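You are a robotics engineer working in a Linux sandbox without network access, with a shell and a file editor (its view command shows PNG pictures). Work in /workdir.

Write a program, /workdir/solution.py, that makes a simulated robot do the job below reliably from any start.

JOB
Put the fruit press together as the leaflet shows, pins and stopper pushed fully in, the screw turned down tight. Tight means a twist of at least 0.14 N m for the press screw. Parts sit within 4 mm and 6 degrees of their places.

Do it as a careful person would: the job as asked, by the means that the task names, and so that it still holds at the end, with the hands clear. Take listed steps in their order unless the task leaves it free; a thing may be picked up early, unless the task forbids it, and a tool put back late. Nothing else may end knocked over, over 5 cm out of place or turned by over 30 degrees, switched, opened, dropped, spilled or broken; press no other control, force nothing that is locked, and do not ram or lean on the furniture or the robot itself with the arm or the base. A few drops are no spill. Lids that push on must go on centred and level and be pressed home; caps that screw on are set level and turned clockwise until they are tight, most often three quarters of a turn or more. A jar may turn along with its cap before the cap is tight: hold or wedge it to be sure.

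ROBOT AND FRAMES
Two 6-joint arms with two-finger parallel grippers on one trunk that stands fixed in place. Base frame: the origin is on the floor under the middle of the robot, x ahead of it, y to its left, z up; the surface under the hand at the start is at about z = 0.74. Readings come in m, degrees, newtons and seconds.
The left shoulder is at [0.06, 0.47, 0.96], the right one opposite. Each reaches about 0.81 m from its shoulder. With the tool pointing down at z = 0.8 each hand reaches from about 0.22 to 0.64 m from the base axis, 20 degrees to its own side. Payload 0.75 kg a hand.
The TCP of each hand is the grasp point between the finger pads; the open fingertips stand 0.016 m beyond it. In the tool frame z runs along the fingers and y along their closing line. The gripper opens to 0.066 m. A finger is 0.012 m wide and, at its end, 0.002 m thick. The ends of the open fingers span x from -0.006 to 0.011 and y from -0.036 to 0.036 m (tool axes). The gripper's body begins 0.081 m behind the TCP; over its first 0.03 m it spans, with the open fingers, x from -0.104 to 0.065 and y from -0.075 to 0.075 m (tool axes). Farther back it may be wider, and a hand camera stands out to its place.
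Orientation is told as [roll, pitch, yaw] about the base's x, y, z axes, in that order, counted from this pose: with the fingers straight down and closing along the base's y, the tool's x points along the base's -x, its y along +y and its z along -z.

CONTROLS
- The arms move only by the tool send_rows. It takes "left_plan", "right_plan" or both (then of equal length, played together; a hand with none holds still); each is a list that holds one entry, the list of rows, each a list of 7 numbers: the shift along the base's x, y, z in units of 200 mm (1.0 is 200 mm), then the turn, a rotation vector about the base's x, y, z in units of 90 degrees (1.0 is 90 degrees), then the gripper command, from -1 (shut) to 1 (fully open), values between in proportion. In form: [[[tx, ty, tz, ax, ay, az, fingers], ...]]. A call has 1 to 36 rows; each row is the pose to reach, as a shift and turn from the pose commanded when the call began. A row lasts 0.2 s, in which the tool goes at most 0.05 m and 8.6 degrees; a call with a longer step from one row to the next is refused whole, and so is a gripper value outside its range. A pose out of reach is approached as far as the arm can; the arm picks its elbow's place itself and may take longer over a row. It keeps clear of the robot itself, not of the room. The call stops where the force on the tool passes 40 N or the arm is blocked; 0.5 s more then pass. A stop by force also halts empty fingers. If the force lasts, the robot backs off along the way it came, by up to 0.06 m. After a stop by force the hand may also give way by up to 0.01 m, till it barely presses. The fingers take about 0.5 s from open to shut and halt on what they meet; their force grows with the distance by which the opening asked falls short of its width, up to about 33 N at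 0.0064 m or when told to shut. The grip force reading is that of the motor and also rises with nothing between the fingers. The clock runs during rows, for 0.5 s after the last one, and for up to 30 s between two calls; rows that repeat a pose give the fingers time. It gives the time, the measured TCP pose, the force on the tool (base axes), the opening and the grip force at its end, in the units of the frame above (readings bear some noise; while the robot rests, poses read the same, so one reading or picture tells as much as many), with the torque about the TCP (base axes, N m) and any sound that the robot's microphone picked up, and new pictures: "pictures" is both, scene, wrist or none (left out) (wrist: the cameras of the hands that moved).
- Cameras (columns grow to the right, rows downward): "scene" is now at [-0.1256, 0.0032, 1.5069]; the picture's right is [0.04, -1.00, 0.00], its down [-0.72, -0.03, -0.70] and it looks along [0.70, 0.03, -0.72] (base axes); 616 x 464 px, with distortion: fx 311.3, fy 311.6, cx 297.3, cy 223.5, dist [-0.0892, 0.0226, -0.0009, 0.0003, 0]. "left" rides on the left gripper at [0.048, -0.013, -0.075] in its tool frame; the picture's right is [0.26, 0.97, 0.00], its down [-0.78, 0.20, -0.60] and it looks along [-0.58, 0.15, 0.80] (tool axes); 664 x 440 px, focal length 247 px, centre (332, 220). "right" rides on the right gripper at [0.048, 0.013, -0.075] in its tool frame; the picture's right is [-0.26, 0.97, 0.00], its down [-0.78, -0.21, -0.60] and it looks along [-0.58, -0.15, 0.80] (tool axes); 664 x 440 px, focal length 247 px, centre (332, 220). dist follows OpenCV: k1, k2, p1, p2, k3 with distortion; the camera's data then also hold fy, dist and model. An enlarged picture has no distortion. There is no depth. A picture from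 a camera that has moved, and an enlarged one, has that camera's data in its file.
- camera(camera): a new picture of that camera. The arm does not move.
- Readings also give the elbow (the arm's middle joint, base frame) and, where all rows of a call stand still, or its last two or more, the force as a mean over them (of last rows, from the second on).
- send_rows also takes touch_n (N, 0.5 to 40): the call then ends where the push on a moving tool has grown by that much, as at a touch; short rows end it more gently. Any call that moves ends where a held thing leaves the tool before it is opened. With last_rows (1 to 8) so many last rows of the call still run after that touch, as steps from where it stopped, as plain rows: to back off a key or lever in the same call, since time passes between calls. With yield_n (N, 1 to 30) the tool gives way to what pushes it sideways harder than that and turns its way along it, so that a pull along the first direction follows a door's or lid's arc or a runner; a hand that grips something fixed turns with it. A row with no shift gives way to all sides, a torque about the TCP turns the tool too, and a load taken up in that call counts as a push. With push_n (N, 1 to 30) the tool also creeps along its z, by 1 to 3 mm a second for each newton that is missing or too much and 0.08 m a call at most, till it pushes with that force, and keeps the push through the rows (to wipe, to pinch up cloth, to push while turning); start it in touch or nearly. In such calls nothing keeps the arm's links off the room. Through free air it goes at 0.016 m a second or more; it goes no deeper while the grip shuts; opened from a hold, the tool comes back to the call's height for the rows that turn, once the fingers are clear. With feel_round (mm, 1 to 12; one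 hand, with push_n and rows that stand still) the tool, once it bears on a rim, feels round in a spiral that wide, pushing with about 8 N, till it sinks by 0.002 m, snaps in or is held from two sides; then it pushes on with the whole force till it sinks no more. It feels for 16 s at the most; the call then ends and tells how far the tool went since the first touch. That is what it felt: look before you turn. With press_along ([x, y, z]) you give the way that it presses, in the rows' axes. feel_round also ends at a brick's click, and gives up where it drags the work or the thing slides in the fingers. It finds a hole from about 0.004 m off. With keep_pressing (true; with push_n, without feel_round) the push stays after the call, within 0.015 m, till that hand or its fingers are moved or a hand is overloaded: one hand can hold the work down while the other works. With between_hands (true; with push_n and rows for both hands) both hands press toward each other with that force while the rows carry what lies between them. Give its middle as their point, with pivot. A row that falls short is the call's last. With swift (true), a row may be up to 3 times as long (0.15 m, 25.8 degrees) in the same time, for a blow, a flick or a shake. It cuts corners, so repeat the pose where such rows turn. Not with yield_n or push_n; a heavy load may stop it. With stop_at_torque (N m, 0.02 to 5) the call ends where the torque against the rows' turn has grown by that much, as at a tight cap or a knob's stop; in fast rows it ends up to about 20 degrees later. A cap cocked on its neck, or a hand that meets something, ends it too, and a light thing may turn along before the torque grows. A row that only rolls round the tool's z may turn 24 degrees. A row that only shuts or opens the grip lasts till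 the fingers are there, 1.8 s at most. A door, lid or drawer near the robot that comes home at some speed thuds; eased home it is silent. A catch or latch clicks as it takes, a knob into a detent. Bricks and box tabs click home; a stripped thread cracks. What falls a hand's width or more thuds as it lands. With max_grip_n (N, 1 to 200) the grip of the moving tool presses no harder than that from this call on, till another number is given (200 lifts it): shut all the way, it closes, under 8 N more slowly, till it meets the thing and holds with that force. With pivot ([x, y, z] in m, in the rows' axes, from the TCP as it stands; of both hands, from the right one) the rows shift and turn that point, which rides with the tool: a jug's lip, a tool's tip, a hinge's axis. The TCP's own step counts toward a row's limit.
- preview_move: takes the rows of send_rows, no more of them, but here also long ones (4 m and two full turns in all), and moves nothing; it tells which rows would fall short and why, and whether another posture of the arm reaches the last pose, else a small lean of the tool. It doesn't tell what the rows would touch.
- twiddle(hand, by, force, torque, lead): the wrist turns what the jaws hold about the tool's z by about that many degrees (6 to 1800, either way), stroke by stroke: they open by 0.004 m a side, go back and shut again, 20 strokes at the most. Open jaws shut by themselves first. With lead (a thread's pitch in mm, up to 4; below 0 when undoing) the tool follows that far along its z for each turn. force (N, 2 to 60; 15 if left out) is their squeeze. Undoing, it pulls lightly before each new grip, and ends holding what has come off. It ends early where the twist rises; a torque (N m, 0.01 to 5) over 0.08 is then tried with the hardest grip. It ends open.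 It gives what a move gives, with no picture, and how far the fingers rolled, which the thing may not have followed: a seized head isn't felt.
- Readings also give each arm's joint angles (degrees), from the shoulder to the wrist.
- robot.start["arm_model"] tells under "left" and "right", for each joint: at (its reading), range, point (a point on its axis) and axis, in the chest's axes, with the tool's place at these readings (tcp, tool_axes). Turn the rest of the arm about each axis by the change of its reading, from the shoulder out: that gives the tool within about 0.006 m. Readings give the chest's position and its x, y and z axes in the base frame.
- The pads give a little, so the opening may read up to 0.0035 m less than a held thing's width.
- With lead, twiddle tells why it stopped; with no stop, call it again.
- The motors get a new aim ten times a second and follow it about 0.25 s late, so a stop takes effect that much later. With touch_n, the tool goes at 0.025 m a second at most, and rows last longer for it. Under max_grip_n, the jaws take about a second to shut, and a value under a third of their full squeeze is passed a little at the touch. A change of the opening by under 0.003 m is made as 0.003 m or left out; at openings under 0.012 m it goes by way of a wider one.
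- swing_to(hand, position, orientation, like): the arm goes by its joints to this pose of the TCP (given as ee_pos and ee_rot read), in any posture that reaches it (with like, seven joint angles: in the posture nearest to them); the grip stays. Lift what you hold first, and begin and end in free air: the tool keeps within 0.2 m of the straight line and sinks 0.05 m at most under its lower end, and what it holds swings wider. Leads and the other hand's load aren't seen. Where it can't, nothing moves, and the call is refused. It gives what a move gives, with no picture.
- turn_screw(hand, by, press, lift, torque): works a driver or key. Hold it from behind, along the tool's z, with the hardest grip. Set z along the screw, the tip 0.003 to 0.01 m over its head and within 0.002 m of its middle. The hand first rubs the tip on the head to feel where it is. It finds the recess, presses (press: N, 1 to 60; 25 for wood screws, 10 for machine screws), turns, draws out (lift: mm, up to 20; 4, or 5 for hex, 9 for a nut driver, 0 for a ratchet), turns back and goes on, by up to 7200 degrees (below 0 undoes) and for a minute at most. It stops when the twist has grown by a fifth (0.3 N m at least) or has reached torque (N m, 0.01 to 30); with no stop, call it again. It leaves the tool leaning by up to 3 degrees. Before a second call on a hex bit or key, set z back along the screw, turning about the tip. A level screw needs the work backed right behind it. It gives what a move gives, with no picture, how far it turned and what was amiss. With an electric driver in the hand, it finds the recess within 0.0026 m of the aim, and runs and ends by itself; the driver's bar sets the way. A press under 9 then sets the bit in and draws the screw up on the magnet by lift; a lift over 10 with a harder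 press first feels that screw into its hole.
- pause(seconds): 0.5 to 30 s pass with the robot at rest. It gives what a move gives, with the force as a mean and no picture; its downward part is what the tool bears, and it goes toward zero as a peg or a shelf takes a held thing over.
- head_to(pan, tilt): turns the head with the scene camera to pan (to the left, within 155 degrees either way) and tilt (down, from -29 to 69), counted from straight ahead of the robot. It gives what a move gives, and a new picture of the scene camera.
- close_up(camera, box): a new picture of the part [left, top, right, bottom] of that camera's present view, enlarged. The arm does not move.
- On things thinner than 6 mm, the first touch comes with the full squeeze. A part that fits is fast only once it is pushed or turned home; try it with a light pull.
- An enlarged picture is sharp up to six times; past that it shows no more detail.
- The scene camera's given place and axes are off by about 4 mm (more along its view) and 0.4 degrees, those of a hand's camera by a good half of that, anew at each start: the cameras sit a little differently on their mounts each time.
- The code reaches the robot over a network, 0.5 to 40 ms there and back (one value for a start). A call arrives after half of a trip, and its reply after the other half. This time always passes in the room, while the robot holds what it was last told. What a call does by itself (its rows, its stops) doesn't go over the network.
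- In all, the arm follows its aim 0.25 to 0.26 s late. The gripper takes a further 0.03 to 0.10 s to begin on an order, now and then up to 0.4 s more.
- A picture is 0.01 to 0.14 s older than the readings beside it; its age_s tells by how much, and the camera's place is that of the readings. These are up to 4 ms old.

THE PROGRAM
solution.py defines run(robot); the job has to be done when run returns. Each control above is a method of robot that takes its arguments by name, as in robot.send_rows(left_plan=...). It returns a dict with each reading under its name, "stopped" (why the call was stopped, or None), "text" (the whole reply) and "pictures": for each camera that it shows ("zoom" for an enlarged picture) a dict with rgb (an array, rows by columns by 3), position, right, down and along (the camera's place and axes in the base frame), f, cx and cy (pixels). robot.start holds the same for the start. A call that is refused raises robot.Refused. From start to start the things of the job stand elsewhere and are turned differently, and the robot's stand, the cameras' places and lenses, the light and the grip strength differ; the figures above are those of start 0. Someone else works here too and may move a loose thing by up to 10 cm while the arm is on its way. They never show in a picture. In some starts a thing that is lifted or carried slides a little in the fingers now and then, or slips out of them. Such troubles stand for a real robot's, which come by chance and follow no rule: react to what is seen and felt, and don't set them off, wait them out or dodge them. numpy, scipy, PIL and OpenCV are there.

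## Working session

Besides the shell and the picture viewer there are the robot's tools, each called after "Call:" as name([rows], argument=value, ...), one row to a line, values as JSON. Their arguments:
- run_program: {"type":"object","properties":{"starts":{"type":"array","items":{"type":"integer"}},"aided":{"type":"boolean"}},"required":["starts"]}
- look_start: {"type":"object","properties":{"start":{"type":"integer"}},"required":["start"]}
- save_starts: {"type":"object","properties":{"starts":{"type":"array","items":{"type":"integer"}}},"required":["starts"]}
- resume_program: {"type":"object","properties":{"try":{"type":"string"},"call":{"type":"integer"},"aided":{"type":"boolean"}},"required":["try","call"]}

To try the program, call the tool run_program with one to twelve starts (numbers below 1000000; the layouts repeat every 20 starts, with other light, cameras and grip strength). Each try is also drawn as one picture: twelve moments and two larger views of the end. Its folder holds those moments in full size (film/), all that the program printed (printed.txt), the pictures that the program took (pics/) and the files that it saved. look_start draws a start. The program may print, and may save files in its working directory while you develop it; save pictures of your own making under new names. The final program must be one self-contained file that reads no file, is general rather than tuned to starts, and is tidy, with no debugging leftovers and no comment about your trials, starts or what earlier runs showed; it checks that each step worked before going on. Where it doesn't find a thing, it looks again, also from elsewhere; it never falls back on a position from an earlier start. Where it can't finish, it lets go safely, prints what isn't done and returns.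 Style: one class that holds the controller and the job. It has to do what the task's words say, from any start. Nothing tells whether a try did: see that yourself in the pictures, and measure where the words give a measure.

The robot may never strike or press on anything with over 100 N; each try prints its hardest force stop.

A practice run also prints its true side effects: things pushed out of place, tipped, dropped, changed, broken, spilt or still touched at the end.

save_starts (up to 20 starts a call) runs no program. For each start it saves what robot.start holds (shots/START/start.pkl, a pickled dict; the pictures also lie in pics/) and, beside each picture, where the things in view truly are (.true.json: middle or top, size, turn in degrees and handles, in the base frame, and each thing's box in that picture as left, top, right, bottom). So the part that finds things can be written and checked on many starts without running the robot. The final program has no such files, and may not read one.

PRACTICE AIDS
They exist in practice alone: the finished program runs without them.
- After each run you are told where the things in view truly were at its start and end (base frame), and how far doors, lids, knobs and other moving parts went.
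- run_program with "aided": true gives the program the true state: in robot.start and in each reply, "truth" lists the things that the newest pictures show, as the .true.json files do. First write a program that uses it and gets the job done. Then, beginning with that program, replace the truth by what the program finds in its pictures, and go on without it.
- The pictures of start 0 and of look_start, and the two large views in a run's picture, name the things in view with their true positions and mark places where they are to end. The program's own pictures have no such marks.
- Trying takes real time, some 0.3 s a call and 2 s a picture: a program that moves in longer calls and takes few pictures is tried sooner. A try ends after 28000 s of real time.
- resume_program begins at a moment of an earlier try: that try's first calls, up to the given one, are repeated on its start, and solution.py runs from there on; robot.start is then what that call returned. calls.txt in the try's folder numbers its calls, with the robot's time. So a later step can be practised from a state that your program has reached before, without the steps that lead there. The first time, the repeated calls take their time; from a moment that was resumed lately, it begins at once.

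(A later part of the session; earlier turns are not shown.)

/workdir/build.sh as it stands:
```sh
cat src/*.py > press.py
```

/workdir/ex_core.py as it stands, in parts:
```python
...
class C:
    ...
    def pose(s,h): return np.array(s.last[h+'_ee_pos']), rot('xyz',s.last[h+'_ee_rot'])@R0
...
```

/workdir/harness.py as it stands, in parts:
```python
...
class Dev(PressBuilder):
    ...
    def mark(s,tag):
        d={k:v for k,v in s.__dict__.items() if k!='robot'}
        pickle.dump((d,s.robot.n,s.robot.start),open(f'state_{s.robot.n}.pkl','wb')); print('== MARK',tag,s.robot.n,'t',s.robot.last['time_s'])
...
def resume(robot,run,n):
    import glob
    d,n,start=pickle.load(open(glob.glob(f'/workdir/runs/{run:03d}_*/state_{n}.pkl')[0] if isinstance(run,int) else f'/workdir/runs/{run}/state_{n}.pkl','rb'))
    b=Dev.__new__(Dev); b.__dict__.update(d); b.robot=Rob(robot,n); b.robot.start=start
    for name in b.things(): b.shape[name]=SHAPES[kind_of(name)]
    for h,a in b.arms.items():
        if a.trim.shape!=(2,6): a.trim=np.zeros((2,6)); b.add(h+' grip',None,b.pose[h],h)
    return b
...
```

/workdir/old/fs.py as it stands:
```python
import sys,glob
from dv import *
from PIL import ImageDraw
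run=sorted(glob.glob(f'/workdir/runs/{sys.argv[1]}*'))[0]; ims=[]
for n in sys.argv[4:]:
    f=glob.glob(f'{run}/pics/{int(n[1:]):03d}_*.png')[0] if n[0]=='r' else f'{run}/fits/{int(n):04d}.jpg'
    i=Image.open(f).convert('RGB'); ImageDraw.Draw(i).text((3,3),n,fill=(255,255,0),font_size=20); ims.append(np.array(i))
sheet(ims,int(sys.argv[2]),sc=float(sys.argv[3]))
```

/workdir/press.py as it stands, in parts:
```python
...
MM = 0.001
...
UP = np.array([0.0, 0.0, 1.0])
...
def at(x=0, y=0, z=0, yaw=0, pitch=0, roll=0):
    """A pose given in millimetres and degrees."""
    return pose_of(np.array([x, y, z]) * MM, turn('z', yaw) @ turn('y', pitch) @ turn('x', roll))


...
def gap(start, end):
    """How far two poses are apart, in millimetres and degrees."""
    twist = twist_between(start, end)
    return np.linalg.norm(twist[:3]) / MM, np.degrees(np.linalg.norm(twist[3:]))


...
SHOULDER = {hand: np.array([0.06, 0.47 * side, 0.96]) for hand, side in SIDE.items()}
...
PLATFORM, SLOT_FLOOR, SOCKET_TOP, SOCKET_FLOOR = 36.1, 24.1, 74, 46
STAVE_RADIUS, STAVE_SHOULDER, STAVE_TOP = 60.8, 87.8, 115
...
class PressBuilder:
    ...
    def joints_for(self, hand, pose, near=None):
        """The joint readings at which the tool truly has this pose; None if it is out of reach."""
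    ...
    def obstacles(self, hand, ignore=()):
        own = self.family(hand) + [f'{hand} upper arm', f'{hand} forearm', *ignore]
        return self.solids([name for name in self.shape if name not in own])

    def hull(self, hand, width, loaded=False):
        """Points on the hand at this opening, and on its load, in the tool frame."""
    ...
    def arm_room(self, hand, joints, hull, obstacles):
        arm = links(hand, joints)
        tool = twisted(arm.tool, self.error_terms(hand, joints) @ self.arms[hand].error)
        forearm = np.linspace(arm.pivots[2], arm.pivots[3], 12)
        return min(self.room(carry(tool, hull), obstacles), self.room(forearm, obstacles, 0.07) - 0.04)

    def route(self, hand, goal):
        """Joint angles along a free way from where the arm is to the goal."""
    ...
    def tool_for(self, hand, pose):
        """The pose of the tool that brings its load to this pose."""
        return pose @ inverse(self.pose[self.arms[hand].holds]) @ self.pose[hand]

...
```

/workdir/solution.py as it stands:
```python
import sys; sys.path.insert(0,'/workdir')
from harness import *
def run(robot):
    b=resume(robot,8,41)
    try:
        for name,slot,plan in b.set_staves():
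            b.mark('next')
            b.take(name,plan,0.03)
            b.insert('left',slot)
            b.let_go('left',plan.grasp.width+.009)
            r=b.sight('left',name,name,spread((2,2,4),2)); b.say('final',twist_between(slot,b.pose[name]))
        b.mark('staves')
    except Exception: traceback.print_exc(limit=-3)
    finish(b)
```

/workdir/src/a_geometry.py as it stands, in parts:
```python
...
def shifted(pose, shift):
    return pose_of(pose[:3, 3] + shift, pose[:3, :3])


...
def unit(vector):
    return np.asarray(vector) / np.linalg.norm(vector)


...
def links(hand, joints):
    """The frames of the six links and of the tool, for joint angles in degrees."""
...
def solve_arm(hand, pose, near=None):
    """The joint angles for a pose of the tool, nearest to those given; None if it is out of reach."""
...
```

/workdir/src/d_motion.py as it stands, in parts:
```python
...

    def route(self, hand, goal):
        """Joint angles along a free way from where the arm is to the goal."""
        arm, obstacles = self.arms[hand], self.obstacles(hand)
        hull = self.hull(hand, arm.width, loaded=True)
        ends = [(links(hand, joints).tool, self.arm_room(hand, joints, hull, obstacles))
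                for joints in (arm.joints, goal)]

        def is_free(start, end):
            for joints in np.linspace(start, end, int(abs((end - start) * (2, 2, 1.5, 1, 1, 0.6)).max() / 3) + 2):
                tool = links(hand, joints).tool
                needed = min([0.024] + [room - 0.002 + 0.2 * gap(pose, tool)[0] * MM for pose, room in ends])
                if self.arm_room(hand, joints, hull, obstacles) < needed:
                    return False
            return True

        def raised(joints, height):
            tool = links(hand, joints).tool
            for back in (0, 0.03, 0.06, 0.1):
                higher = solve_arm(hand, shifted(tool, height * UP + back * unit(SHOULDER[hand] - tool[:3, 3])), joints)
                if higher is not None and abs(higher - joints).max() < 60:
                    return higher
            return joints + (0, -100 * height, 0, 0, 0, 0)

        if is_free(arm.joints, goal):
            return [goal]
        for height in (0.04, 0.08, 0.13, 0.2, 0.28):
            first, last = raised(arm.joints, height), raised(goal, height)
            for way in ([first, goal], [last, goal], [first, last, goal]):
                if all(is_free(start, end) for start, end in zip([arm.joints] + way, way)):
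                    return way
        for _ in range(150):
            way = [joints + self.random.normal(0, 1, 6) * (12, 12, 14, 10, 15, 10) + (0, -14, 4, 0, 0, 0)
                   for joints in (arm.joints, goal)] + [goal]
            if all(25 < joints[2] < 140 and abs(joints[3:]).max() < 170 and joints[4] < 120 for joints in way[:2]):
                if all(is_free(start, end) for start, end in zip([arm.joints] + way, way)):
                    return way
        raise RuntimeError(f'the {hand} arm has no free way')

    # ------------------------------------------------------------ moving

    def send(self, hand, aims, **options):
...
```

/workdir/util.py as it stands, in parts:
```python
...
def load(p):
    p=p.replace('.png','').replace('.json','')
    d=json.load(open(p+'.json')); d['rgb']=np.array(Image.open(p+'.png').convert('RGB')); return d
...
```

View /workdir/tmp/m.png

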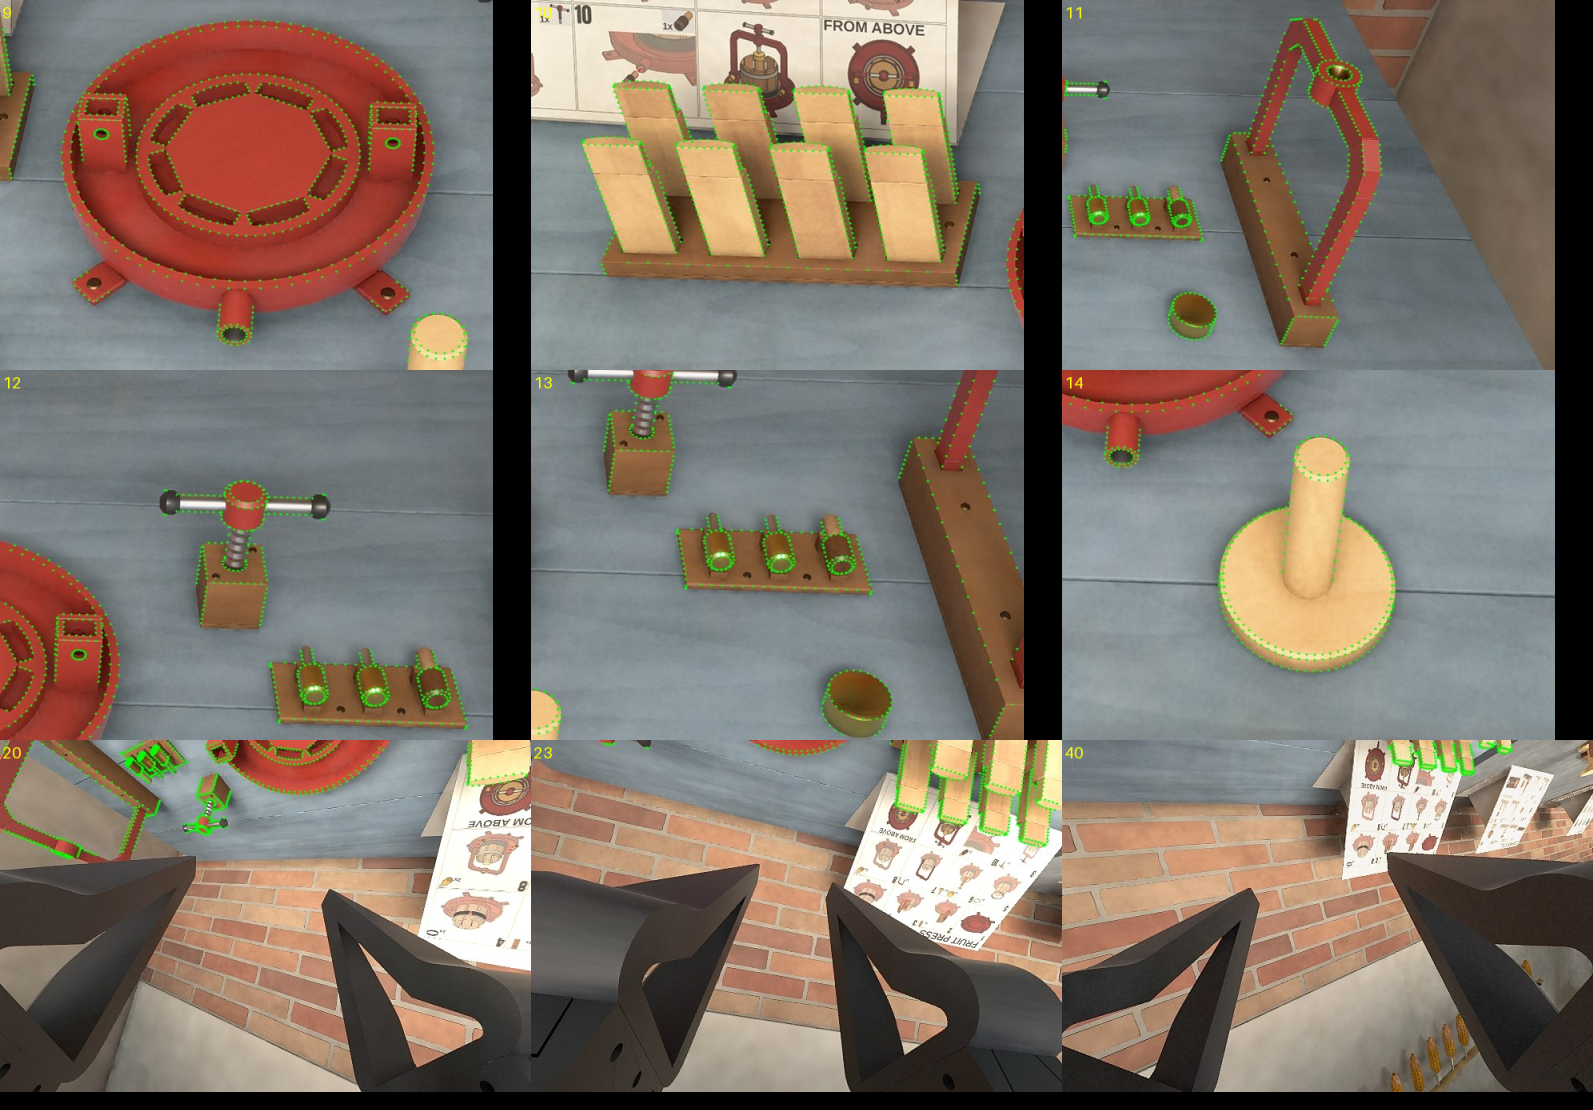

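Call:
resume_program(try="008_start0", call=41)

```text
start 0: the program ran to its end; ended at 103 s after 9 calls; force stops 0; side effects: pr stave is still touched; picture: runs/013_start0/film.png
truly, at the start (base frame, m): basket stave middle [0.6, 0.441, 0.801], turned -90.0 degrees; basket stave middle [0.6, 0.377, 0.801], turned -90.0 degrees; basket stave middle [0.6, 0.313, 0.801], turned -90.0 degrees; basket stave middle [0.6, 0.249, 0.801], turned -90.0 degrees; basket stave middle [0.66, 0.441, 0.801], turned -90.0 degrees; basket stave middle [0.66, 0.377, 0.801], turned -90.0 degrees; basket stave middle [0.66, 0.313, 0.801], turned -90.0 degrees; basket stave middle [0.66, 0.249, 0.801], turned -90.0 degrees; wide black hoop middle [0.382, 0.277, 0.753], turned -82.0 degrees; narrow bright hoop middle [0.384, 0.468, 0.748], turned -107.0 degrees; press plunger middle [0.36, -0.065, 0.807], turned -67.0 degrees; thrust cap middle [0.468, -0.287, 0.75], turned -117.0 degrees; press yoke middle [0.565, -0.385, 0.856], turned 0.0 degrees; yoke pin middle [0.601, -0.213, 0.761], turned -90.0 degrees; yoke pin middle [0.601, -0.255, 0.761], turned -90.0 degrees; spout stopper middle [0.601, -0.297, 0.761], turned -90.0 degrees
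truly, at the end (base frame, m): basket stave middle [0.6, 0.441, 0.801], turned -90.0 degrees; basket stave middle [0.6, 0.377, 0.801], turned -90.0 degrees; basket stave middle [0.6, 0.313, 0.801], turned -90.0 degrees; basket stave middle [0.6, 0.249, 0.801], turned -90.0 degrees; basket stave middle [0.66, 0.441, 0.801], turned -90.0 degrees; basket stave middle [0.661, 0.377, 0.828], turned -86.0 degrees; basket stave middle [0.66, 0.313, 0.801], turned -90.0 degrees; basket stave middle [0.66, 0.249, 0.801], turned -90.0 degrees; wide black hoop middle [0.382, 0.277, 0.753], turned -82.0 degrees; narrow bright hoop middle [0.384, 0.468, 0.748], turned -107.0 degrees; press plunger middle [0.36, -0.065, 0.807], turned -67.0 degrees; thrust cap middle [0.468, -0.287, 0.75], turned -117.0 degrees; press yoke middle [0.565, -0.385, 0.856], turned 0.0 degrees; yoke pin middle [0.601, -0.213, 0.761], turned -90.0 degrees; yoke pin middle [0.601, -0.255, 0.761], turned -90.0 degrees; spout stopper middle [0.601, -0.297, 0.761], turned -90.0 degrees
41 stave 5 0 1.327 [ -2.5   0.  108. ] [ 0.   -0.77 -0.64] 0.0
== MARK next 41 t 72.2
44   sight stave 5 all 0.85 part 0.82/79 hand [-0.3  1.9 -3.4  0.2 -0.1  0.1] part [-0.8 -0.2 -0.3 -0.   0.6 -0.6] w 26.0
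50   sight stave 5 all 0.86 part 0.85/99 hand [ 0.2  0.3 -0.5  0.1  0.  -0. ] part [-1.   0.3  0.   0.3  0.5  0.9] w 8.1
Traceback (most recent call last):
  File "/workdir/press.py", line 1185, in insert
    self.travel(hand, self.tool_for(hand, shifted(mouth, -0.025 * axis)))
    ~~~~~~~~~~~^^^^^^^^^^^^^^^^^^^^^^^^^^^^^^^^^^^^^^^^^^^^^^^^^^^^^^^^^^
  File "/workdir/press.py", line 931, in travel
    for joints in self.route(hand, goal):
                  ~~~~~~~~~~^^^^^^^^^^^^
  File "/workdir/press.py", line 885, in route
    raise RuntimeError(f'the {hand} arm has no free way')
RuntimeError: the left arm has no free way
```

```bash
cd /workdir && mv old/fs.py . && python fs.py 012 3 0.7 43 44 49 50 55 56 87 88 108; cat > p2.py <<'EOF'
from harness import *
class R: start=None; Refused=Exception
b=resume(R,12,50)
h='left'; arm=b.arms[h]
slot=b.pose['base'] @ at(yaw=22.5) @ at(STAVE_RADIUS, 0, SLOT_FLOOR)
goal=b.joints_for(h,b.tool_for(h,shifted(slot,.037*UP)))
ob=b.obstacles(h); hull=b.hull(h,arm.width,True)
print(arm.joints,goal,b.arm_room(h,arm.joints,hull,ob),b.arm_room(h,goal,hull,ob))
t=time.time();w=b.route(h,goal);print(np.array(w),time.time()-t)
for a,c in zip([arm.joints]+w,w):
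    print([round(1e3*b.arm_room(h,j,hull,ob)) for j in np.linspace(a,c,12)])
EOF
python p2.py
```

```text
[  5.12  61.88  35.98 -48.23  86.62 100.41] [-26.97  55.6   42.68 -40.98  48.81  62.25] 0.01550228144753609 0.025009814252557026
[[  7.95  37.06  25.47 -52.97 111.66  74.79]
 [-26.97  55.6   42.68 -40.98  48.81  62.25]] 0.12045168876647949
[16, 25, 25, 24, 30, 30, 30, 30, 30, 30, 30, 30]
[30, 30, 30, 30, 30, 30, 30, 30, 30, 30, 30, 25]
```

View /workdir/tmp/m.png

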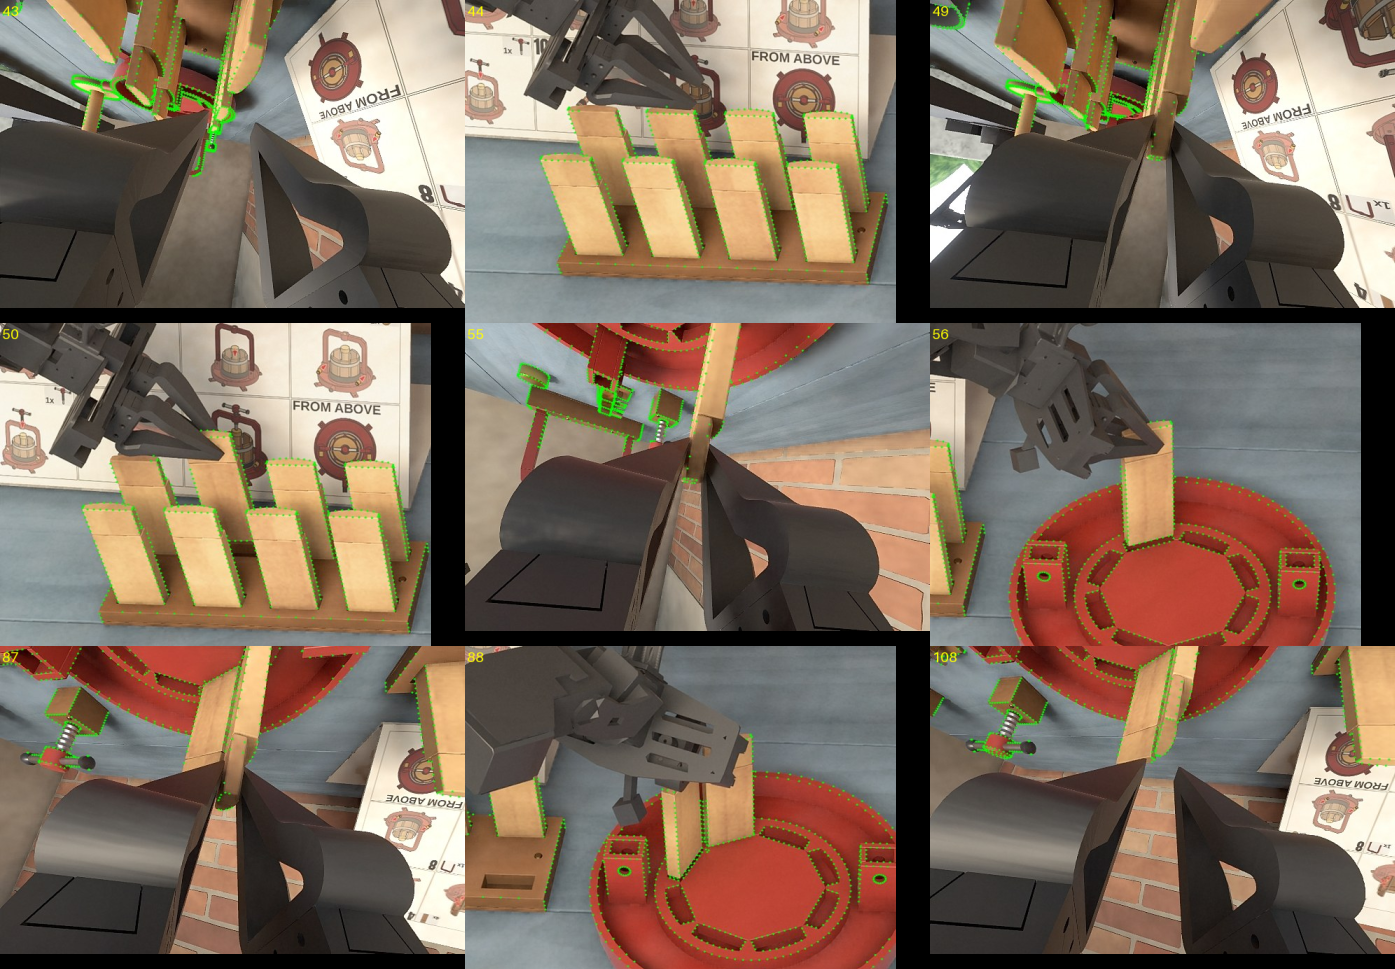

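```bash
cd /workdir && python - <<'EOF'
s=open('src/d_motion.py').read()
a=s.index('    def route('); b=s.index('    # ------------------------------------------------------------ moving')
s=s[:a]+'''    def route(self, hand, goal):
        """Joint angles along a free way from where the arm is to the goal, with as wide a berth as can be had."""
        arm, obstacles = self.arms[hand], self.obstacles(hand)
        hull = self.hull(hand, arm.width, loaded=True)
        ends = [(links(hand, joints).tool, self.arm_room(hand, joints, hull, obstacles))
                for joints in (arm.joints, goal)]
        known = {}

        def length(start, end):
            return abs((end - start) * (2, 2, 1.5, 1, 1, 0.6)).max()

        def berth(start, end):
            """The least room along a stretch; near the ends of the way, less than elsewhere will do."""
            key = start.tobytes() + end.tobytes()
            if key not in known:
                known[key] = 0.03
                for joints in np.linspace(start, end, int(length(start, end) / 2.5) + 2):
                    tool, room = links(hand, joints).tool, self.arm_room(hand, joints, hull, obstacles)
                    due = min(least - 0.002 + 0.15 * gap(pose, tool)[0] * MM for pose, least in ends)
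                    if room < due:
                        known[key] = min(known[key], room * max(1, 0.012 / max(due, 0.002)))
                    if known[key] < 0.005:
                        break
            return known[key]

        def above(joints):
            tool, stops = links(hand, joints).tool, [joints]
            for height in (0.04, 0.09, 0.15, 0.25):
                inward = unit(SHOULDER[hand] - tool[:3, 3])
                higher = [solve_arm(hand, shifted(tool, height * UP + back * inward), joints) for back in (0, 0.03, 0.07)]
                stops += [stop for stop in higher if stop is not None and stop[2] > 29 and length(joints, stop) < 90][:1]
                stops.append(joints + (0, -90 * height, 0, 0, 0, 0))
            return stops

        def anywhere(joints):
            stop = joints + self.random.normal(0, 1, 6) * (12, 12, 14, 10, 15, 10) + (0, -14, 4, 0, 0, 0)
            return np.clip(stop, (-90, -60, 29, -165, -95, -165), (90, 90, 140, 165, 118, 165))

        ways = [[arm.joints, first, last, goal] for first in above(arm.joints) for last in above(goal)]
        ways.sort(key=lambda way: sum(map(length, way, way[1:])))
        ways += [[arm.joints, anywhere(arm.joints), anywhere(goal), goal] for _ in range(150)]
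        for wanted, count in ((0.022, 81), (0.012, None), (0.005, None)):
            for way in ways[:count]:
                if all(berth(way[k], way[k + 1]) >= wanted for k in (0, 2, 1)):
                    return [stop for before, stop in zip(way, way[1:]) if stop is not before]
        raise RuntimeError(f'the {hand} arm has no free way')

'''+s[b:]
open('src/d_motion.py','w').write(s)
s=open('solution.py').read()
s=s.replace("traceback.print_exc(limit=-3)","traceback.print_exc(limit=-2); b.mark('fail')")
open('solution.py','w').write(s)
EOF
sh build.sh; python p2.py
```

```text
[  5.12  61.88  35.98 -48.23  86.62 100.41] [-26.97  55.6   42.68 -40.98  48.81  62.25] 0.01550228144753609 0.025009814252557026
[[  5.12  53.78  35.98 -48.23  86.62 100.41]
 [-26.97  42.1   42.68 -40.98  48.81  62.25]
 [-26.97  55.6   42.68 -40.98  48.81  62.25]] 0.622612714767456
[16, 23, 25, 25, 25, 25, 25, 25, 25, 26, 27, 27]
[27, 23, 25, 27, 30, 30, 30, 30, 30, 30, 30, 30]
[30, 30, 30, 30, 30, 30, 30, 30, 30, 30, 30, 25]
```

Call:
resume_program(try="008_start0", call=41)

```text
start 0: the program ran to its end; ended at 539 s after 335 calls; force stops 0; side effects: none; picture: runs/014_start0/film.png
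truly, at the start (base frame, m): basket stave middle [0.6, 0.441, 0.801], turned -90.0 degrees; basket stave middle [0.6, 0.377, 0.801], turned -90.0 degrees; basket stave middle [0.6, 0.313, 0.801], turned -90.0 degrees; basket stave middle [0.6, 0.249, 0.801], turned -90.0 degrees; basket stave middle [0.66, 0.441, 0.801], turned -90.0 degrees; basket stave middle [0.66, 0.377, 0.801], turned -90.0 degrees; basket stave middle [0.66, 0.313, 0.801], turned -90.0 degrees; basket stave middle [0.66, 0.249, 0.801], turned -90.0 degrees; wide black hoop middle [0.382, 0.277, 0.753], turned -82.0 degrees; narrow bright hoop middle [0.384, 0.468, 0.748], turned -107.0 degrees; press plunger middle [0.36, -0.065, 0.807], turned -67.0 degrees; thrust cap middle [0.468, -0.287, 0.75], turned -117.0 degrees; press yoke middle [0.565, -0.385, 0.856], turned 0.0 degrees; yoke pin middle [0.601, -0.213, 0.761], turned -90.0 degrees; yoke pin middle [0.601, -0.255, 0.761], turned -90.0 degrees; spout stopper middle [0.601, -0.297, 0.761], turned -90.0 degrees
truly, at the end (base frame, m): basket stave middle [0.528, 0.073, 0.821], turned 67.0 degrees; basket stave middle [0.562, -0.006, 0.821], turned 157.0 degrees; basket stave middle [0.608, -0.006, 0.821], turned -157.0 degrees; basket stave middle [0.609, 0.106, 0.821], turned -22.0 degrees; basket stave middle [0.528, 0.026, 0.821], turned 113.0 degrees; basket stave middle [0.641, 0.073, 0.821], turned -67.0 degrees; basket stave middle [0.561, 0.106, 0.821], turned 23.0 degrees; basket stave middle [0.641, 0.027, 0.821], turned -113.0 degrees; wide black hoop middle [0.382, 0.277, 0.753], turned -82.0 degrees; narrow bright hoop middle [0.384, 0.468, 0.748], turned -107.0 degrees; press plunger middle [0.36, -0.065, 0.807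], turned -67.0 degrees; thrust cap middle [0.468, -0.287, 0.75], turned -117.0 degrees; press yoke middle [0.565, -0.385, 0.856], turned 0.0 degrees; yoke pin middle [0.601, -0.213, 0.761], turned -90.0 degrees; yoke pin middle [0.601, -0.255, 0.761], turned -90.0 degrees; spout stopper middle [0.601, -0.297, 0.761], turned -90.0 degrees
0.4 -0.1 -0.  -0.1] w 37.8
302 settled False [ 0.9  0.3  3.1 -0.2  0.2  0.2]
303 pressed [-0.8  0.8 -5.2 -0.   0.8  0.2]
306   sight stave 2 all 0.88 part 0.85/94 hand [-0.4  0.   0.2  0.  -0.   0.1] part [ 0.2 -0.9  0.4 -0.5 -0.3  0.1] w 37.8
306 in 4.0 [-0.4 -0.1 -5.2 -0.3 -0.4  0.1]
310   sight stave 2 all 0.86 part 0.82/126 hand [ 0.2 -0.1  0.1 -0.   0.1 -0. ] part [ 0.2  0.  -6.3  0.4  0.3 -0.3] w 47.7
310 final [-0.2 -0.1  0.6  0.1 -0.1 -0.2]
310 stave 1 6 0.263 [ -2.5   0.  108. ] [ 0.    0.64 -0.77] 0.0
== MARK next 310 t 446.7
313   sight stave 1 all 0.89 part 0.89/104 hand [ 1.   0.7 -0.2 -0.1  0.1 -0.1] part [-0.3  0.   0.1  0.1  0.  -0.1] w 25.8
322   sight stave 1 all 0.90 part 0.90/96 hand [-0.2 -0.3 -0.2  0.  -0.  -0. ] part [-0.4 -0.8  0.4 -0.2  0.  -0.2] w 8.3
325   sight stave 1 all 0.87 part 0.79/88 hand [-0.5 -0.2  0.7 -0.   0.1 -0. ] part [-0.8  0.3  0.7  0.3 -0.1  0. ] w 8.3
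328   sight stave 1 all 0.87 part 0.77/89 hand [ 0.  -0.2  0.2 -0.   0.1 -0.1] part [ 0.2 -0.4  0.2 -0.1 -0.1 -0.1] w 8.3
336 settled False [ 0.6 -0.8  3.2  0.3  0.2  0.1]
337 pressed [-0.6  1.5 -5.5  0.9  0.7  0.3]
340   sight stave 1 all 0.86 part 0.72/78 hand [-0.4  0.   0.2  0.1  0.1  0.1] part [ 0.6 -0.9  0.2 -0.5 -0.5 -0.2] w 8.3
340 in 12.0 [  1.2   0.  -11.2  -0.7  -0.4  -0.1]
344   sight stave 1 all 0.87 part 0.87/104 hand [-0.2 -0.1 -0.1 -0.1 -0.2 -0.1] part [-0.8 -0.3 -0.9  0.7  0.6 -0.2] w 18.2
344 final [ 0.4 -0.3 -0.2  0.1  0.2 -0.2]
344 stave 4 7 2.892 [ -2.5   0.  108. ] [ 0.    0.34 -0.94] 0.0
== MARK next 344 t 492.5
347   sight stave 4 all 0.88 part 0.88/116 hand [ 1.3  0.3 -0.3 -0.  -0.  -0. ] part [ 0.1  0.2 -0.   0.2 -0.2 -0.3] w 26.2
353   sight stave 4 all 0.94 part 0.91/131 hand [ 0.3 -0.3 -0.5  0.2  0.1 -0. ] part [-0.9 -0.3 -0.7 -0.2  0.6  0.3] w 8.3
357   sight stave 4 all 0.80 part 0.74/129 hand [-1.4 -0.1 -0.3 -0.  -0.6  0.1] part [-0.6  0.8  1.1  0.1 -0.5 -0.1] w 8.3
360   sight stave 4 all 0.81 part 0.76/117 hand [-0.2 -0.2 -0.5 -0.   0.   0.1] part [-0.2 -0.1 -0.4 -0.   0.   0. ] w 8.3
368 settled False [ 0.2 -0.4  1.  -0.2  0.  -0.3]
369 pressed [-0.7  0.8 -4.9  0.2  0.2 -0.3]
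372   sight stave 4 all 0.79 part 0.79/109 hand [-0.1  0.1 -0.7  0.  -0.1  0.1] part [-0.1  0.2  0.5  0.   0.   0.3] w 8.3
372 in 12.0 [ 0.3 -0.8 -8.3 -0.2 -0.   0.2]
376   sight stave 4 all 0.78 part 0.78/150 hand [-0.4 -0.  -0.   0.  -0.1  0. ] part [ 0.6  0.6 -2.8  0.4 -0.9  0.4] w 17.2
376 final [ 0.9 -0.1  0.9  0.2 -0.9  0.6]
== MARK staves 376 t 539.2
```

```bash
cd /workdir; grep -E "settled|pressed| in |final|#" runs/014_start0/printed.txt; cat > p3.py <<'EOF'
import sys,pickle,glob
from press import *
np.set_printoptions(precision=2,suppress=True,linewidth=200)
M=pickle.load(open(glob.glob(f'runs/{sys.argv[1]}*/moves.pkl')[0],'rb'))
lo,hi=int(sys.argv[2]),int(sys.argv[3])
for m in M:
    if lo<=m['n']<=hi:
        p=m['path']; print(m['n'],len(p),int(m['free']),'want',p[-1]-m['q0'],'miss',m['q']-p[-1],'bias',m['trim'][0])
print(M[-1]['trim'])
EOF
python p3.py 014 325 370
```

```text
64 settled False [ 0.4  0.3  2.4  0.1 -0.8 -0.2]
65 pressed [-1.7  2.  -5.3  0.4 -0.1  0. ]
68 in 12.0 [  0.6  -0.4 -11.7  -0.8  -0.3   0. ]
72 final [ 0.4 -0.3  0.   0.   0.1 -0.5]
95 settled True [ 0.4 -0.8  3.5  0.1  0.1 -0.2]
96 pressed [-0.6  1.4 -4.6  0.7  0.6 -0.1]
99 in 12.0 [ -0.4  -0.  -11.9   0.2   0.4   0.3]
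103 final [-0.7  0.1  0.1  0.   0.8  0.7]
127 settled False [ 3.7 -2.   8.  -0.5 -0.   0.9]
128 pressed [ 2.6 -1.4 -0.  -0.2  0.8  1.1]
138 settled False [ 0.1 -0.1  1.3  1.   0.5  0.5]
139 pressed [ 0.4 -0.6  2.   0.8  0.7  0.6]
149 settled False [ 2.4 -1.3  5.8 -0.2  0.4 -0.4]
150 pressed [ 1.6 -1.2 -1.3 -0.4  1.1  0. ]
158 settled True [ 0.8 -0.6  2.2  0.1  0.6 -0. ]
159 pressed [-0.1 -0.  -1.2  0.1  1.  -0.1]
163 settled True [ 0.3 -0.2  2.4 -0.1  0.4  0. ]
164 pressed [ 0.5  0.1  0.9  0.1  0.7 -0. ]
174 settled False [-0.3  0.6 -0.8 -0.4  0.7 -1. ]
175 pressed [-0.8  0.4 -0.3 -0.6  0.9 -1. ]
185 settled False [ 2.4 -0.9  4.8 -0.1 -0.1 -0.2]
186 pressed [ 0.   0.7 -5.3  0.4  0.7 -0.1]
189 in 12.0 [ -0.5  -0.3 -11.3  -1.1   0.6  -0.2]
193 final [-0.7 -0.3 -0.  -0.1 -0.3 -0.3]
219 settled False [-0.3 -0.   3.4 -0.  -0.1  0. ]
220 pressed [-1.2  0.8  0.2  0.4  0.2  0. ]
230 settled False [ 0.4 -1.7  4.9 -0.5  0.1 -0.4]
231 pressed [-0.5 -0.6 -0.6 -0.2  0.4 -0.3]
241 settled False [-0.2  0.  -0.6 -0.3  0.4  0.1]
242 pressed [-1.   0.6 -4.5 -0.   0.7  0.2]
245 in 12.0 [ -0.4  -0.1 -12.1   0.1   0.2   0. ]
249 final [-0.8 -0.3 -0.6 -0.3  0.7 -0.1]
269 settled True [ 0.6 -0.2  3.6  0.  -0.1  0.1]
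270 pressed [-1.   0.6 -5.7  0.4  0.3  0. ]
273 in 4.0 [-0.  -0.1 -5.8 -0.  -0.3  0.1]
277 final [ 0.8  0.   0.   0.1 -0.3 -0.1]
302 settled False [ 0.9  0.3  3.1 -0.2  0.2  0.2]
303 pressed [-0.8  0.8 -5.2 -0.   0.8  0.2]
306 in 4.0 [-0.4 -0.1 -5.2 -0.3 -0.4  0.1]
310 final [-0.2 -0.1  0.6  0.1 -0.1 -0.2]
336 settled False [ 0.6 -0.8  3.2  0.3  0.2  0.1]
337 pressed [-0.6  1.5 -5.5  0.9  0.7  0.3]
340 in 12.0 [  1.2   0.  -11.2  -0.7  -0.4  -0.1]
344 final [ 0.4 -0.3 -0.2  0.1  0.2 -0.2]
368 settled False [ 0.2 -0.4  1.  -0.2  0.  -0.3]
369 pressed [-0.7  0.8 -4.9  0.2  0.2 -0.3]
372 in 12.0 [ 0.3 -0.8 -8.3 -0.2 -0.   0.2]
376 final [ 0.9 -0.1  0.9  0.2 -0.9  0.6]
326 4 1 want [ 0.11  1.36  2.44  0.98 -3.45 -1.39] miss [-0.01  0.08  0.27 -0.14 -0.06  0.1 ] bias [ 0.03 -0.31  0.68  0.1  -0.3   0.07]
329 1 1 want [ 0.    0.    0.    0.34 -0.3  -0.37] miss [-0.02 -0.03 -0.49 -0.26  0.3   0.34] bias [ 0.03 -0.29  0.75  0.07 -0.31  0.09]
330 1 1 want [0.   0.19 0.   0.   0.   0.4 ] miss [-0.    0.2  -0.41 -0.06  0.    0.03] bias [ 0.03 -0.29  0.63  0.   -0.31  0.09]
331 1 1 want [ 0.    0.    0.    0.    0.39 -0.13] miss [ 0.02 -0.05 -0.12 -0.02 -0.11  0.2 ] bias [ 0.03 -0.24  0.53  0.   -0.31  0.1 ]
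332 1 1 want [ 0.    0.    0.    0.    0.25 -0.47] miss [-0.01  0.02 -0.63  0.16  0.28 -0.08] bias [ 0.03 -0.24  0.5   0.   -0.34  0.1 ]
333 1 1 want [ 0.    0.34  0.   -0.26  0.29  0.  ] miss [ 0.02  0.53 -0.53 -0.22  0.47  0.2 ] bias [ 0.03 -0.24  0.35  0.04 -0.27  0.08]
334 1 1 want [ 0.   -0.32  0.    0.    0.    0.  ] miss [-0.1   0.27 -0.05  0.26 -0.02 -0.31] bias [ 0.03 -0.11  0.21 -0.01 -0.15  0.13]
335 1 1 want [ 0.   -0.2   0.    0.    0.    0.39] miss [-0.   -0.03  0.01  0.   -0.22 -0.11] bias [ 0.   -0.11  0.21  0.05 -0.15  0.05]
336 1 1 want [0.   0.   0.   0.   0.23 0.  ] miss [ 0.03 -0.02  0.03 -0.09 -0.07  0.16] bias [ 0.   -0.12  0.21  0.05 -0.21  0.03]
337 3 0 want [0.   0.77 0.   0.   0.   0.  ] miss [ 0.02 -0.01 -0.1   0.06  0.14 -0.11] bias [ 0.   -0.12  0.21  0.03 -0.23  0.06]
338 2 0 want [ 0.02 -0.75  3.15  1.01 -3.35 -1.45] miss [ 0.15 -0.27  0.39 -0.13 -0.23 -0.04] bias [ 0.   -0.12  0.21  0.03 -0.23  0.06]
342 7 1 want [-1.12 -8.28  9.83  1.46 -0.97 -2.35] miss [ 0.07 -0.19  0.63  0.04 -0.44  0.11] bias [ 0.   -0.12  0.21  0.03 -0.23  0.06]
345 19 1 want [ 43.14  10.19 -18.55  -4.4   38.49 -57.31] miss [-0.17  0.19 -0.64  0.16  0.44  0.21] bias [ 0.02 -0.17  0.36  0.04 -0.34  0.09]
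348 3 1 want [-1.84 -0.14  1.78  0.23 -1.08 -2.28] miss [ 0.13  0.15 -0.08 -0.1   0.21  0.33] bias [-0.02 -0.12  0.21  0.08 -0.23  0.14]
349 3 1 want [-1.97  1.25 -1.38  0.17  0.48 -2.04] miss [-0.02 -0.07 -0.05  0.01 -0.01 -0.21] bias [ 0.01 -0.12  0.19  0.06 -0.17  0.23]
351 6 0 want [-0.01 -0.77 -4.22 -0.17  4.67  1.74] miss [ 0.03 -0.65  2.18  0.1  -1.13 -0.69] bias [ 0.01 -0.14  0.18  0.06 -0.18  0.17]
355 38 1 want [-30.79   0.88  -8.07 -30.27  -8.05 127.65] miss [ 0.16 -0.86  1.66 -0.41 -0.55  0.31] bias [ 0.01 -0.14  0.18  0.06 -0.18  0.17]
358 3 1 want [ 0.07  2.44 -0.43 -0.08 -1.74  0.29] miss [ 0.08  0.17 -0.68 -0.13  0.77 -0.07] bias [ 0.04 -0.14  0.33 -0.04 -0.32  0.25]
361 1 1 want [ 0.    0.67 -0.82  0.    0.    0.15] miss [-0.01 -0.5   1.13 -0.03 -0.56 -0.17] bias [ 0.06 -0.09  0.18 -0.08 -0.17  0.23]
362 1 1 want [ 0.    0.   -0.22  0.    0.    0.46] miss [-0.01 -0.05  0.68 -0.07 -0.36  0.08] bias [ 0.06 -0.22  0.33 -0.08 -0.31  0.23]
363 1 1 want [ 0.   -0.26  0.    0.    0.    0.5 ] miss [-0.04 -0.57  0.83  0.04 -0.3  -0.17] bias [ 0.06 -0.22  0.48 -0.08 -0.4   0.25]
364 1 1 want [ 0.    0.    0.    0.15 -0.37 -0.6 ] miss [-0.02  0.01 -0.49 -0.11  0.74  0.31] bias [ 0.06 -0.36  0.63 -0.08 -0.47  0.21]
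365 1 1 want [ 0.    0.4   0.    0.15 -0.44 -0.38] miss [ 0.02  0.27  0.78 -0.08 -0.52  0.11] bias [ 0.06 -0.36  0.51 -0.08 -0.32  0.29]
366 1 1 want [ 0.   -0.65  0.    0.    0.   -0.12] miss [-0.    0.1  -0.8  -0.03  0.68  0.12] bias [ 0.06 -0.29  0.66 -0.08 -0.45  0.32]
367 1 1 want [0.   0.28 0.   0.   0.   0.37] miss [-0.02 -0.29  0.65  0.04 -0.2   0.08] bias [ 0.06 -0.27  0.51 -0.08 -0.3   0.32]
368 1 1 want [ 0.    0.    0.    0.   -0.38 -0.28] miss [ 0.01 -0.02  0.35 -0.09 -0.25  0.16] bias [ 0.06 -0.27  0.66 -0.08 -0.35  0.34]
369 3 0 want [0.   0.63 0.   0.   0.   0.  ] miss [-0.02 -0.31  0.41  0.11 -0.33 -0.03] bias [ 0.06 -0.27  0.75 -0.1  -0.41  0.38]
370 2 0 want [-0.06 -0.35  2.1   0.02 -2.09  0.04] miss [ 0.   -0.18 -0.21 -0.1   0.16  0.02] bias [ 0.06 -0.27  0.75 -0.1  -0.41  0.38]
[[ 0.06 -0.27  0.75 -0.1  -0.41  0.38]
 [-0.01 -0.08  0.11 -0.2  -0.18 -0.12]]
```

```bash
cd /workdir && python - <<'EOF'
import pickle,numpy as np
np.set_printoptions(precision=2,suppress=True,linewidth=200)
for t,r in pickle.load(open('runs/011_start0/prec.pkl','rb')):
    print(t,'waist',r[:,0],'\n    elbow',r[:,2], r[1:,2].mean().round(2), r[1:,2].std().round(2))
EOF
python - <<'EOF'
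import pickle
L=pickle.load(open('/workdir/runs/014_start0/log.pkl','rb'))
print([l for l in L if l[0]==362][0][2])
EOF
```

```text
pre waist [-0.04] 
    elbow [0.21] nan nan
tiny waist [-0.02 -0.03 -0.03 -0.03 -0.09 -0.11 -0.13 -0.14 -0.16 -0.18 -0.1  -0.12 -0.13 -0.14] 
    elbow [ 0.21  0.2   0.17  0.07  0.05  0.01 -0.01 -0.02 -0.04 -0.06 -0.1  -0.11 -0.12 -0.14] -0.01 0.1
small waist [-0.22 -0.31 -0.25 -0.3  -0.37 -0.36 -0.34 -0.25 -0.31 -0.39 -0.44 -0.29 -0.35 -0.27] 
    elbow [-0.24 -0.35 -0.17  0.01 -0.07  0.08  0.01  0.22  0.15  0.08  0.05  0.3   0.23  0.33] 0.07 0.18
mid waist [-0.27 -0.35 -0.3  -0.33 -0.26 -0.3  -0.35 -0.37 -0.3  -0.31 -0.35 -0.34] 
    elbow [-0.16 -0.56 -0.48 -0.4  -0.37 -0.31 -0.31 -0.09 -0.28 -0.42 -0.27 -0.35] -0.35 0.12
mid back waist [ 0.06 -0.13  0.08 -0.08  0.13  0.02  0.04  0.01  0.08  0.07  0.02 -0.1 ] 
    elbow [0.05 0.43 0.34 0.41 0.59 0.17 0.42 0.31 0.31 0.33 0.15 0.13] 0.33 0.13
mid back 8 rows waist [-0.14  0.01  0.02 -0.02 -0.06  0.02  0.02  0.02  0.01 -0.03 -0.03 -0.07] 
    elbow [ 0.13 -0.26 -0.08 -0.08  0.1   0.17 -0.29 -0.09 -0.24 -0.38  0.24 -0.46] -0.12 0.21
hold 8 waist [-0.27 -0.14 -0.15 -0.26 -0.25 -0.33 -0.34 -0.18 -0.33 -0.26 -0.3  -0.35] 
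    elbow [-0.3   0.1  -0.17 -0.34 -0.47 -0.32 -0.37 -0.59 -0.22 -0.03 -0.27 -0.43] -0.28 0.19
big waist [-0.13  0.04 -0.03  0.05] 
    elbow [0.17 0.12 0.11 0.01] 0.08 0.05
big waist [-0.37 -0.22 -0.17 -0.32 -0.11 -0.23] 
    elbow [-0.19 -0.27 -0.26  0.03  0.03 -0.78] -0.25 0.3
time_s: 523.1
left_ee_pos: [0.5297, 0.0273, 0.8821]
left_ee_rot: [0.4, -18.7, -69.4]
left_ft_force: [4.5, -4.0, -2.1]
left_ft_torque: [-0.17, -0.16, 0.05]
left_gripper_width: 0.0083
left_finger_force: 33.6
left_joint angles: [40.7, 59.2, 0.0, 29.1, 8.8, 75.3, -29.7]
left_elbow: [0.2789, 0.2817, 1.0619]
right_ee_pos: [0.2439, -0.5681, 1.1181]
right_ee_rot: [-3.1, -2.1, 3.0]
right_ft_force: [0.0, 0.8, -0.1]
right_ft_torque: [0.01, 0.0, 0.0]
right_gripper_width: 0.0659
right_finger_force: 0.1
right_joint angles: [-26.5, -29.4, 0.0, 106.5, -1.7, 99.6, -29.8]
right_elbow: [-0.0252, -0.4272, 1.251]
left joints allow a turn about the tool's z of: [140.0, -200.0]
chest position: [0.0001, 0.0, 0.9602]
chest axes: [[1.0, 0.0, 0.0], [0.0, 1.0, 0.0], [0.0, 0.0, 1.0]]
head pan, tilt: [2.0, 42.0]<stdin>:4: RuntimeWarning: Mean of empty slice.
numpy/_core/_methods.py:144: RuntimeWarning: invalid value encountered in scalar divide
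  ret = ret.dtype.type(ret / rcount)
numpy/_core/_methods.py:222: RuntimeWarning: Degrees of freedom <= 0 for slice
  ret = _var(a, axis=axis, dtype=dtype, out=out, ddof=ddof,
numpy/_core/_methods.py:180: RuntimeWarning: invalid value encountered in divide
  arrmean = um.true_divide(arrmean, div, out=arrmean,
numpy/_core/_methods.py:214: RuntimeWarning: invalid value encountered in scalar divide
  ret = ret.dtype.type(ret / rcount)
```

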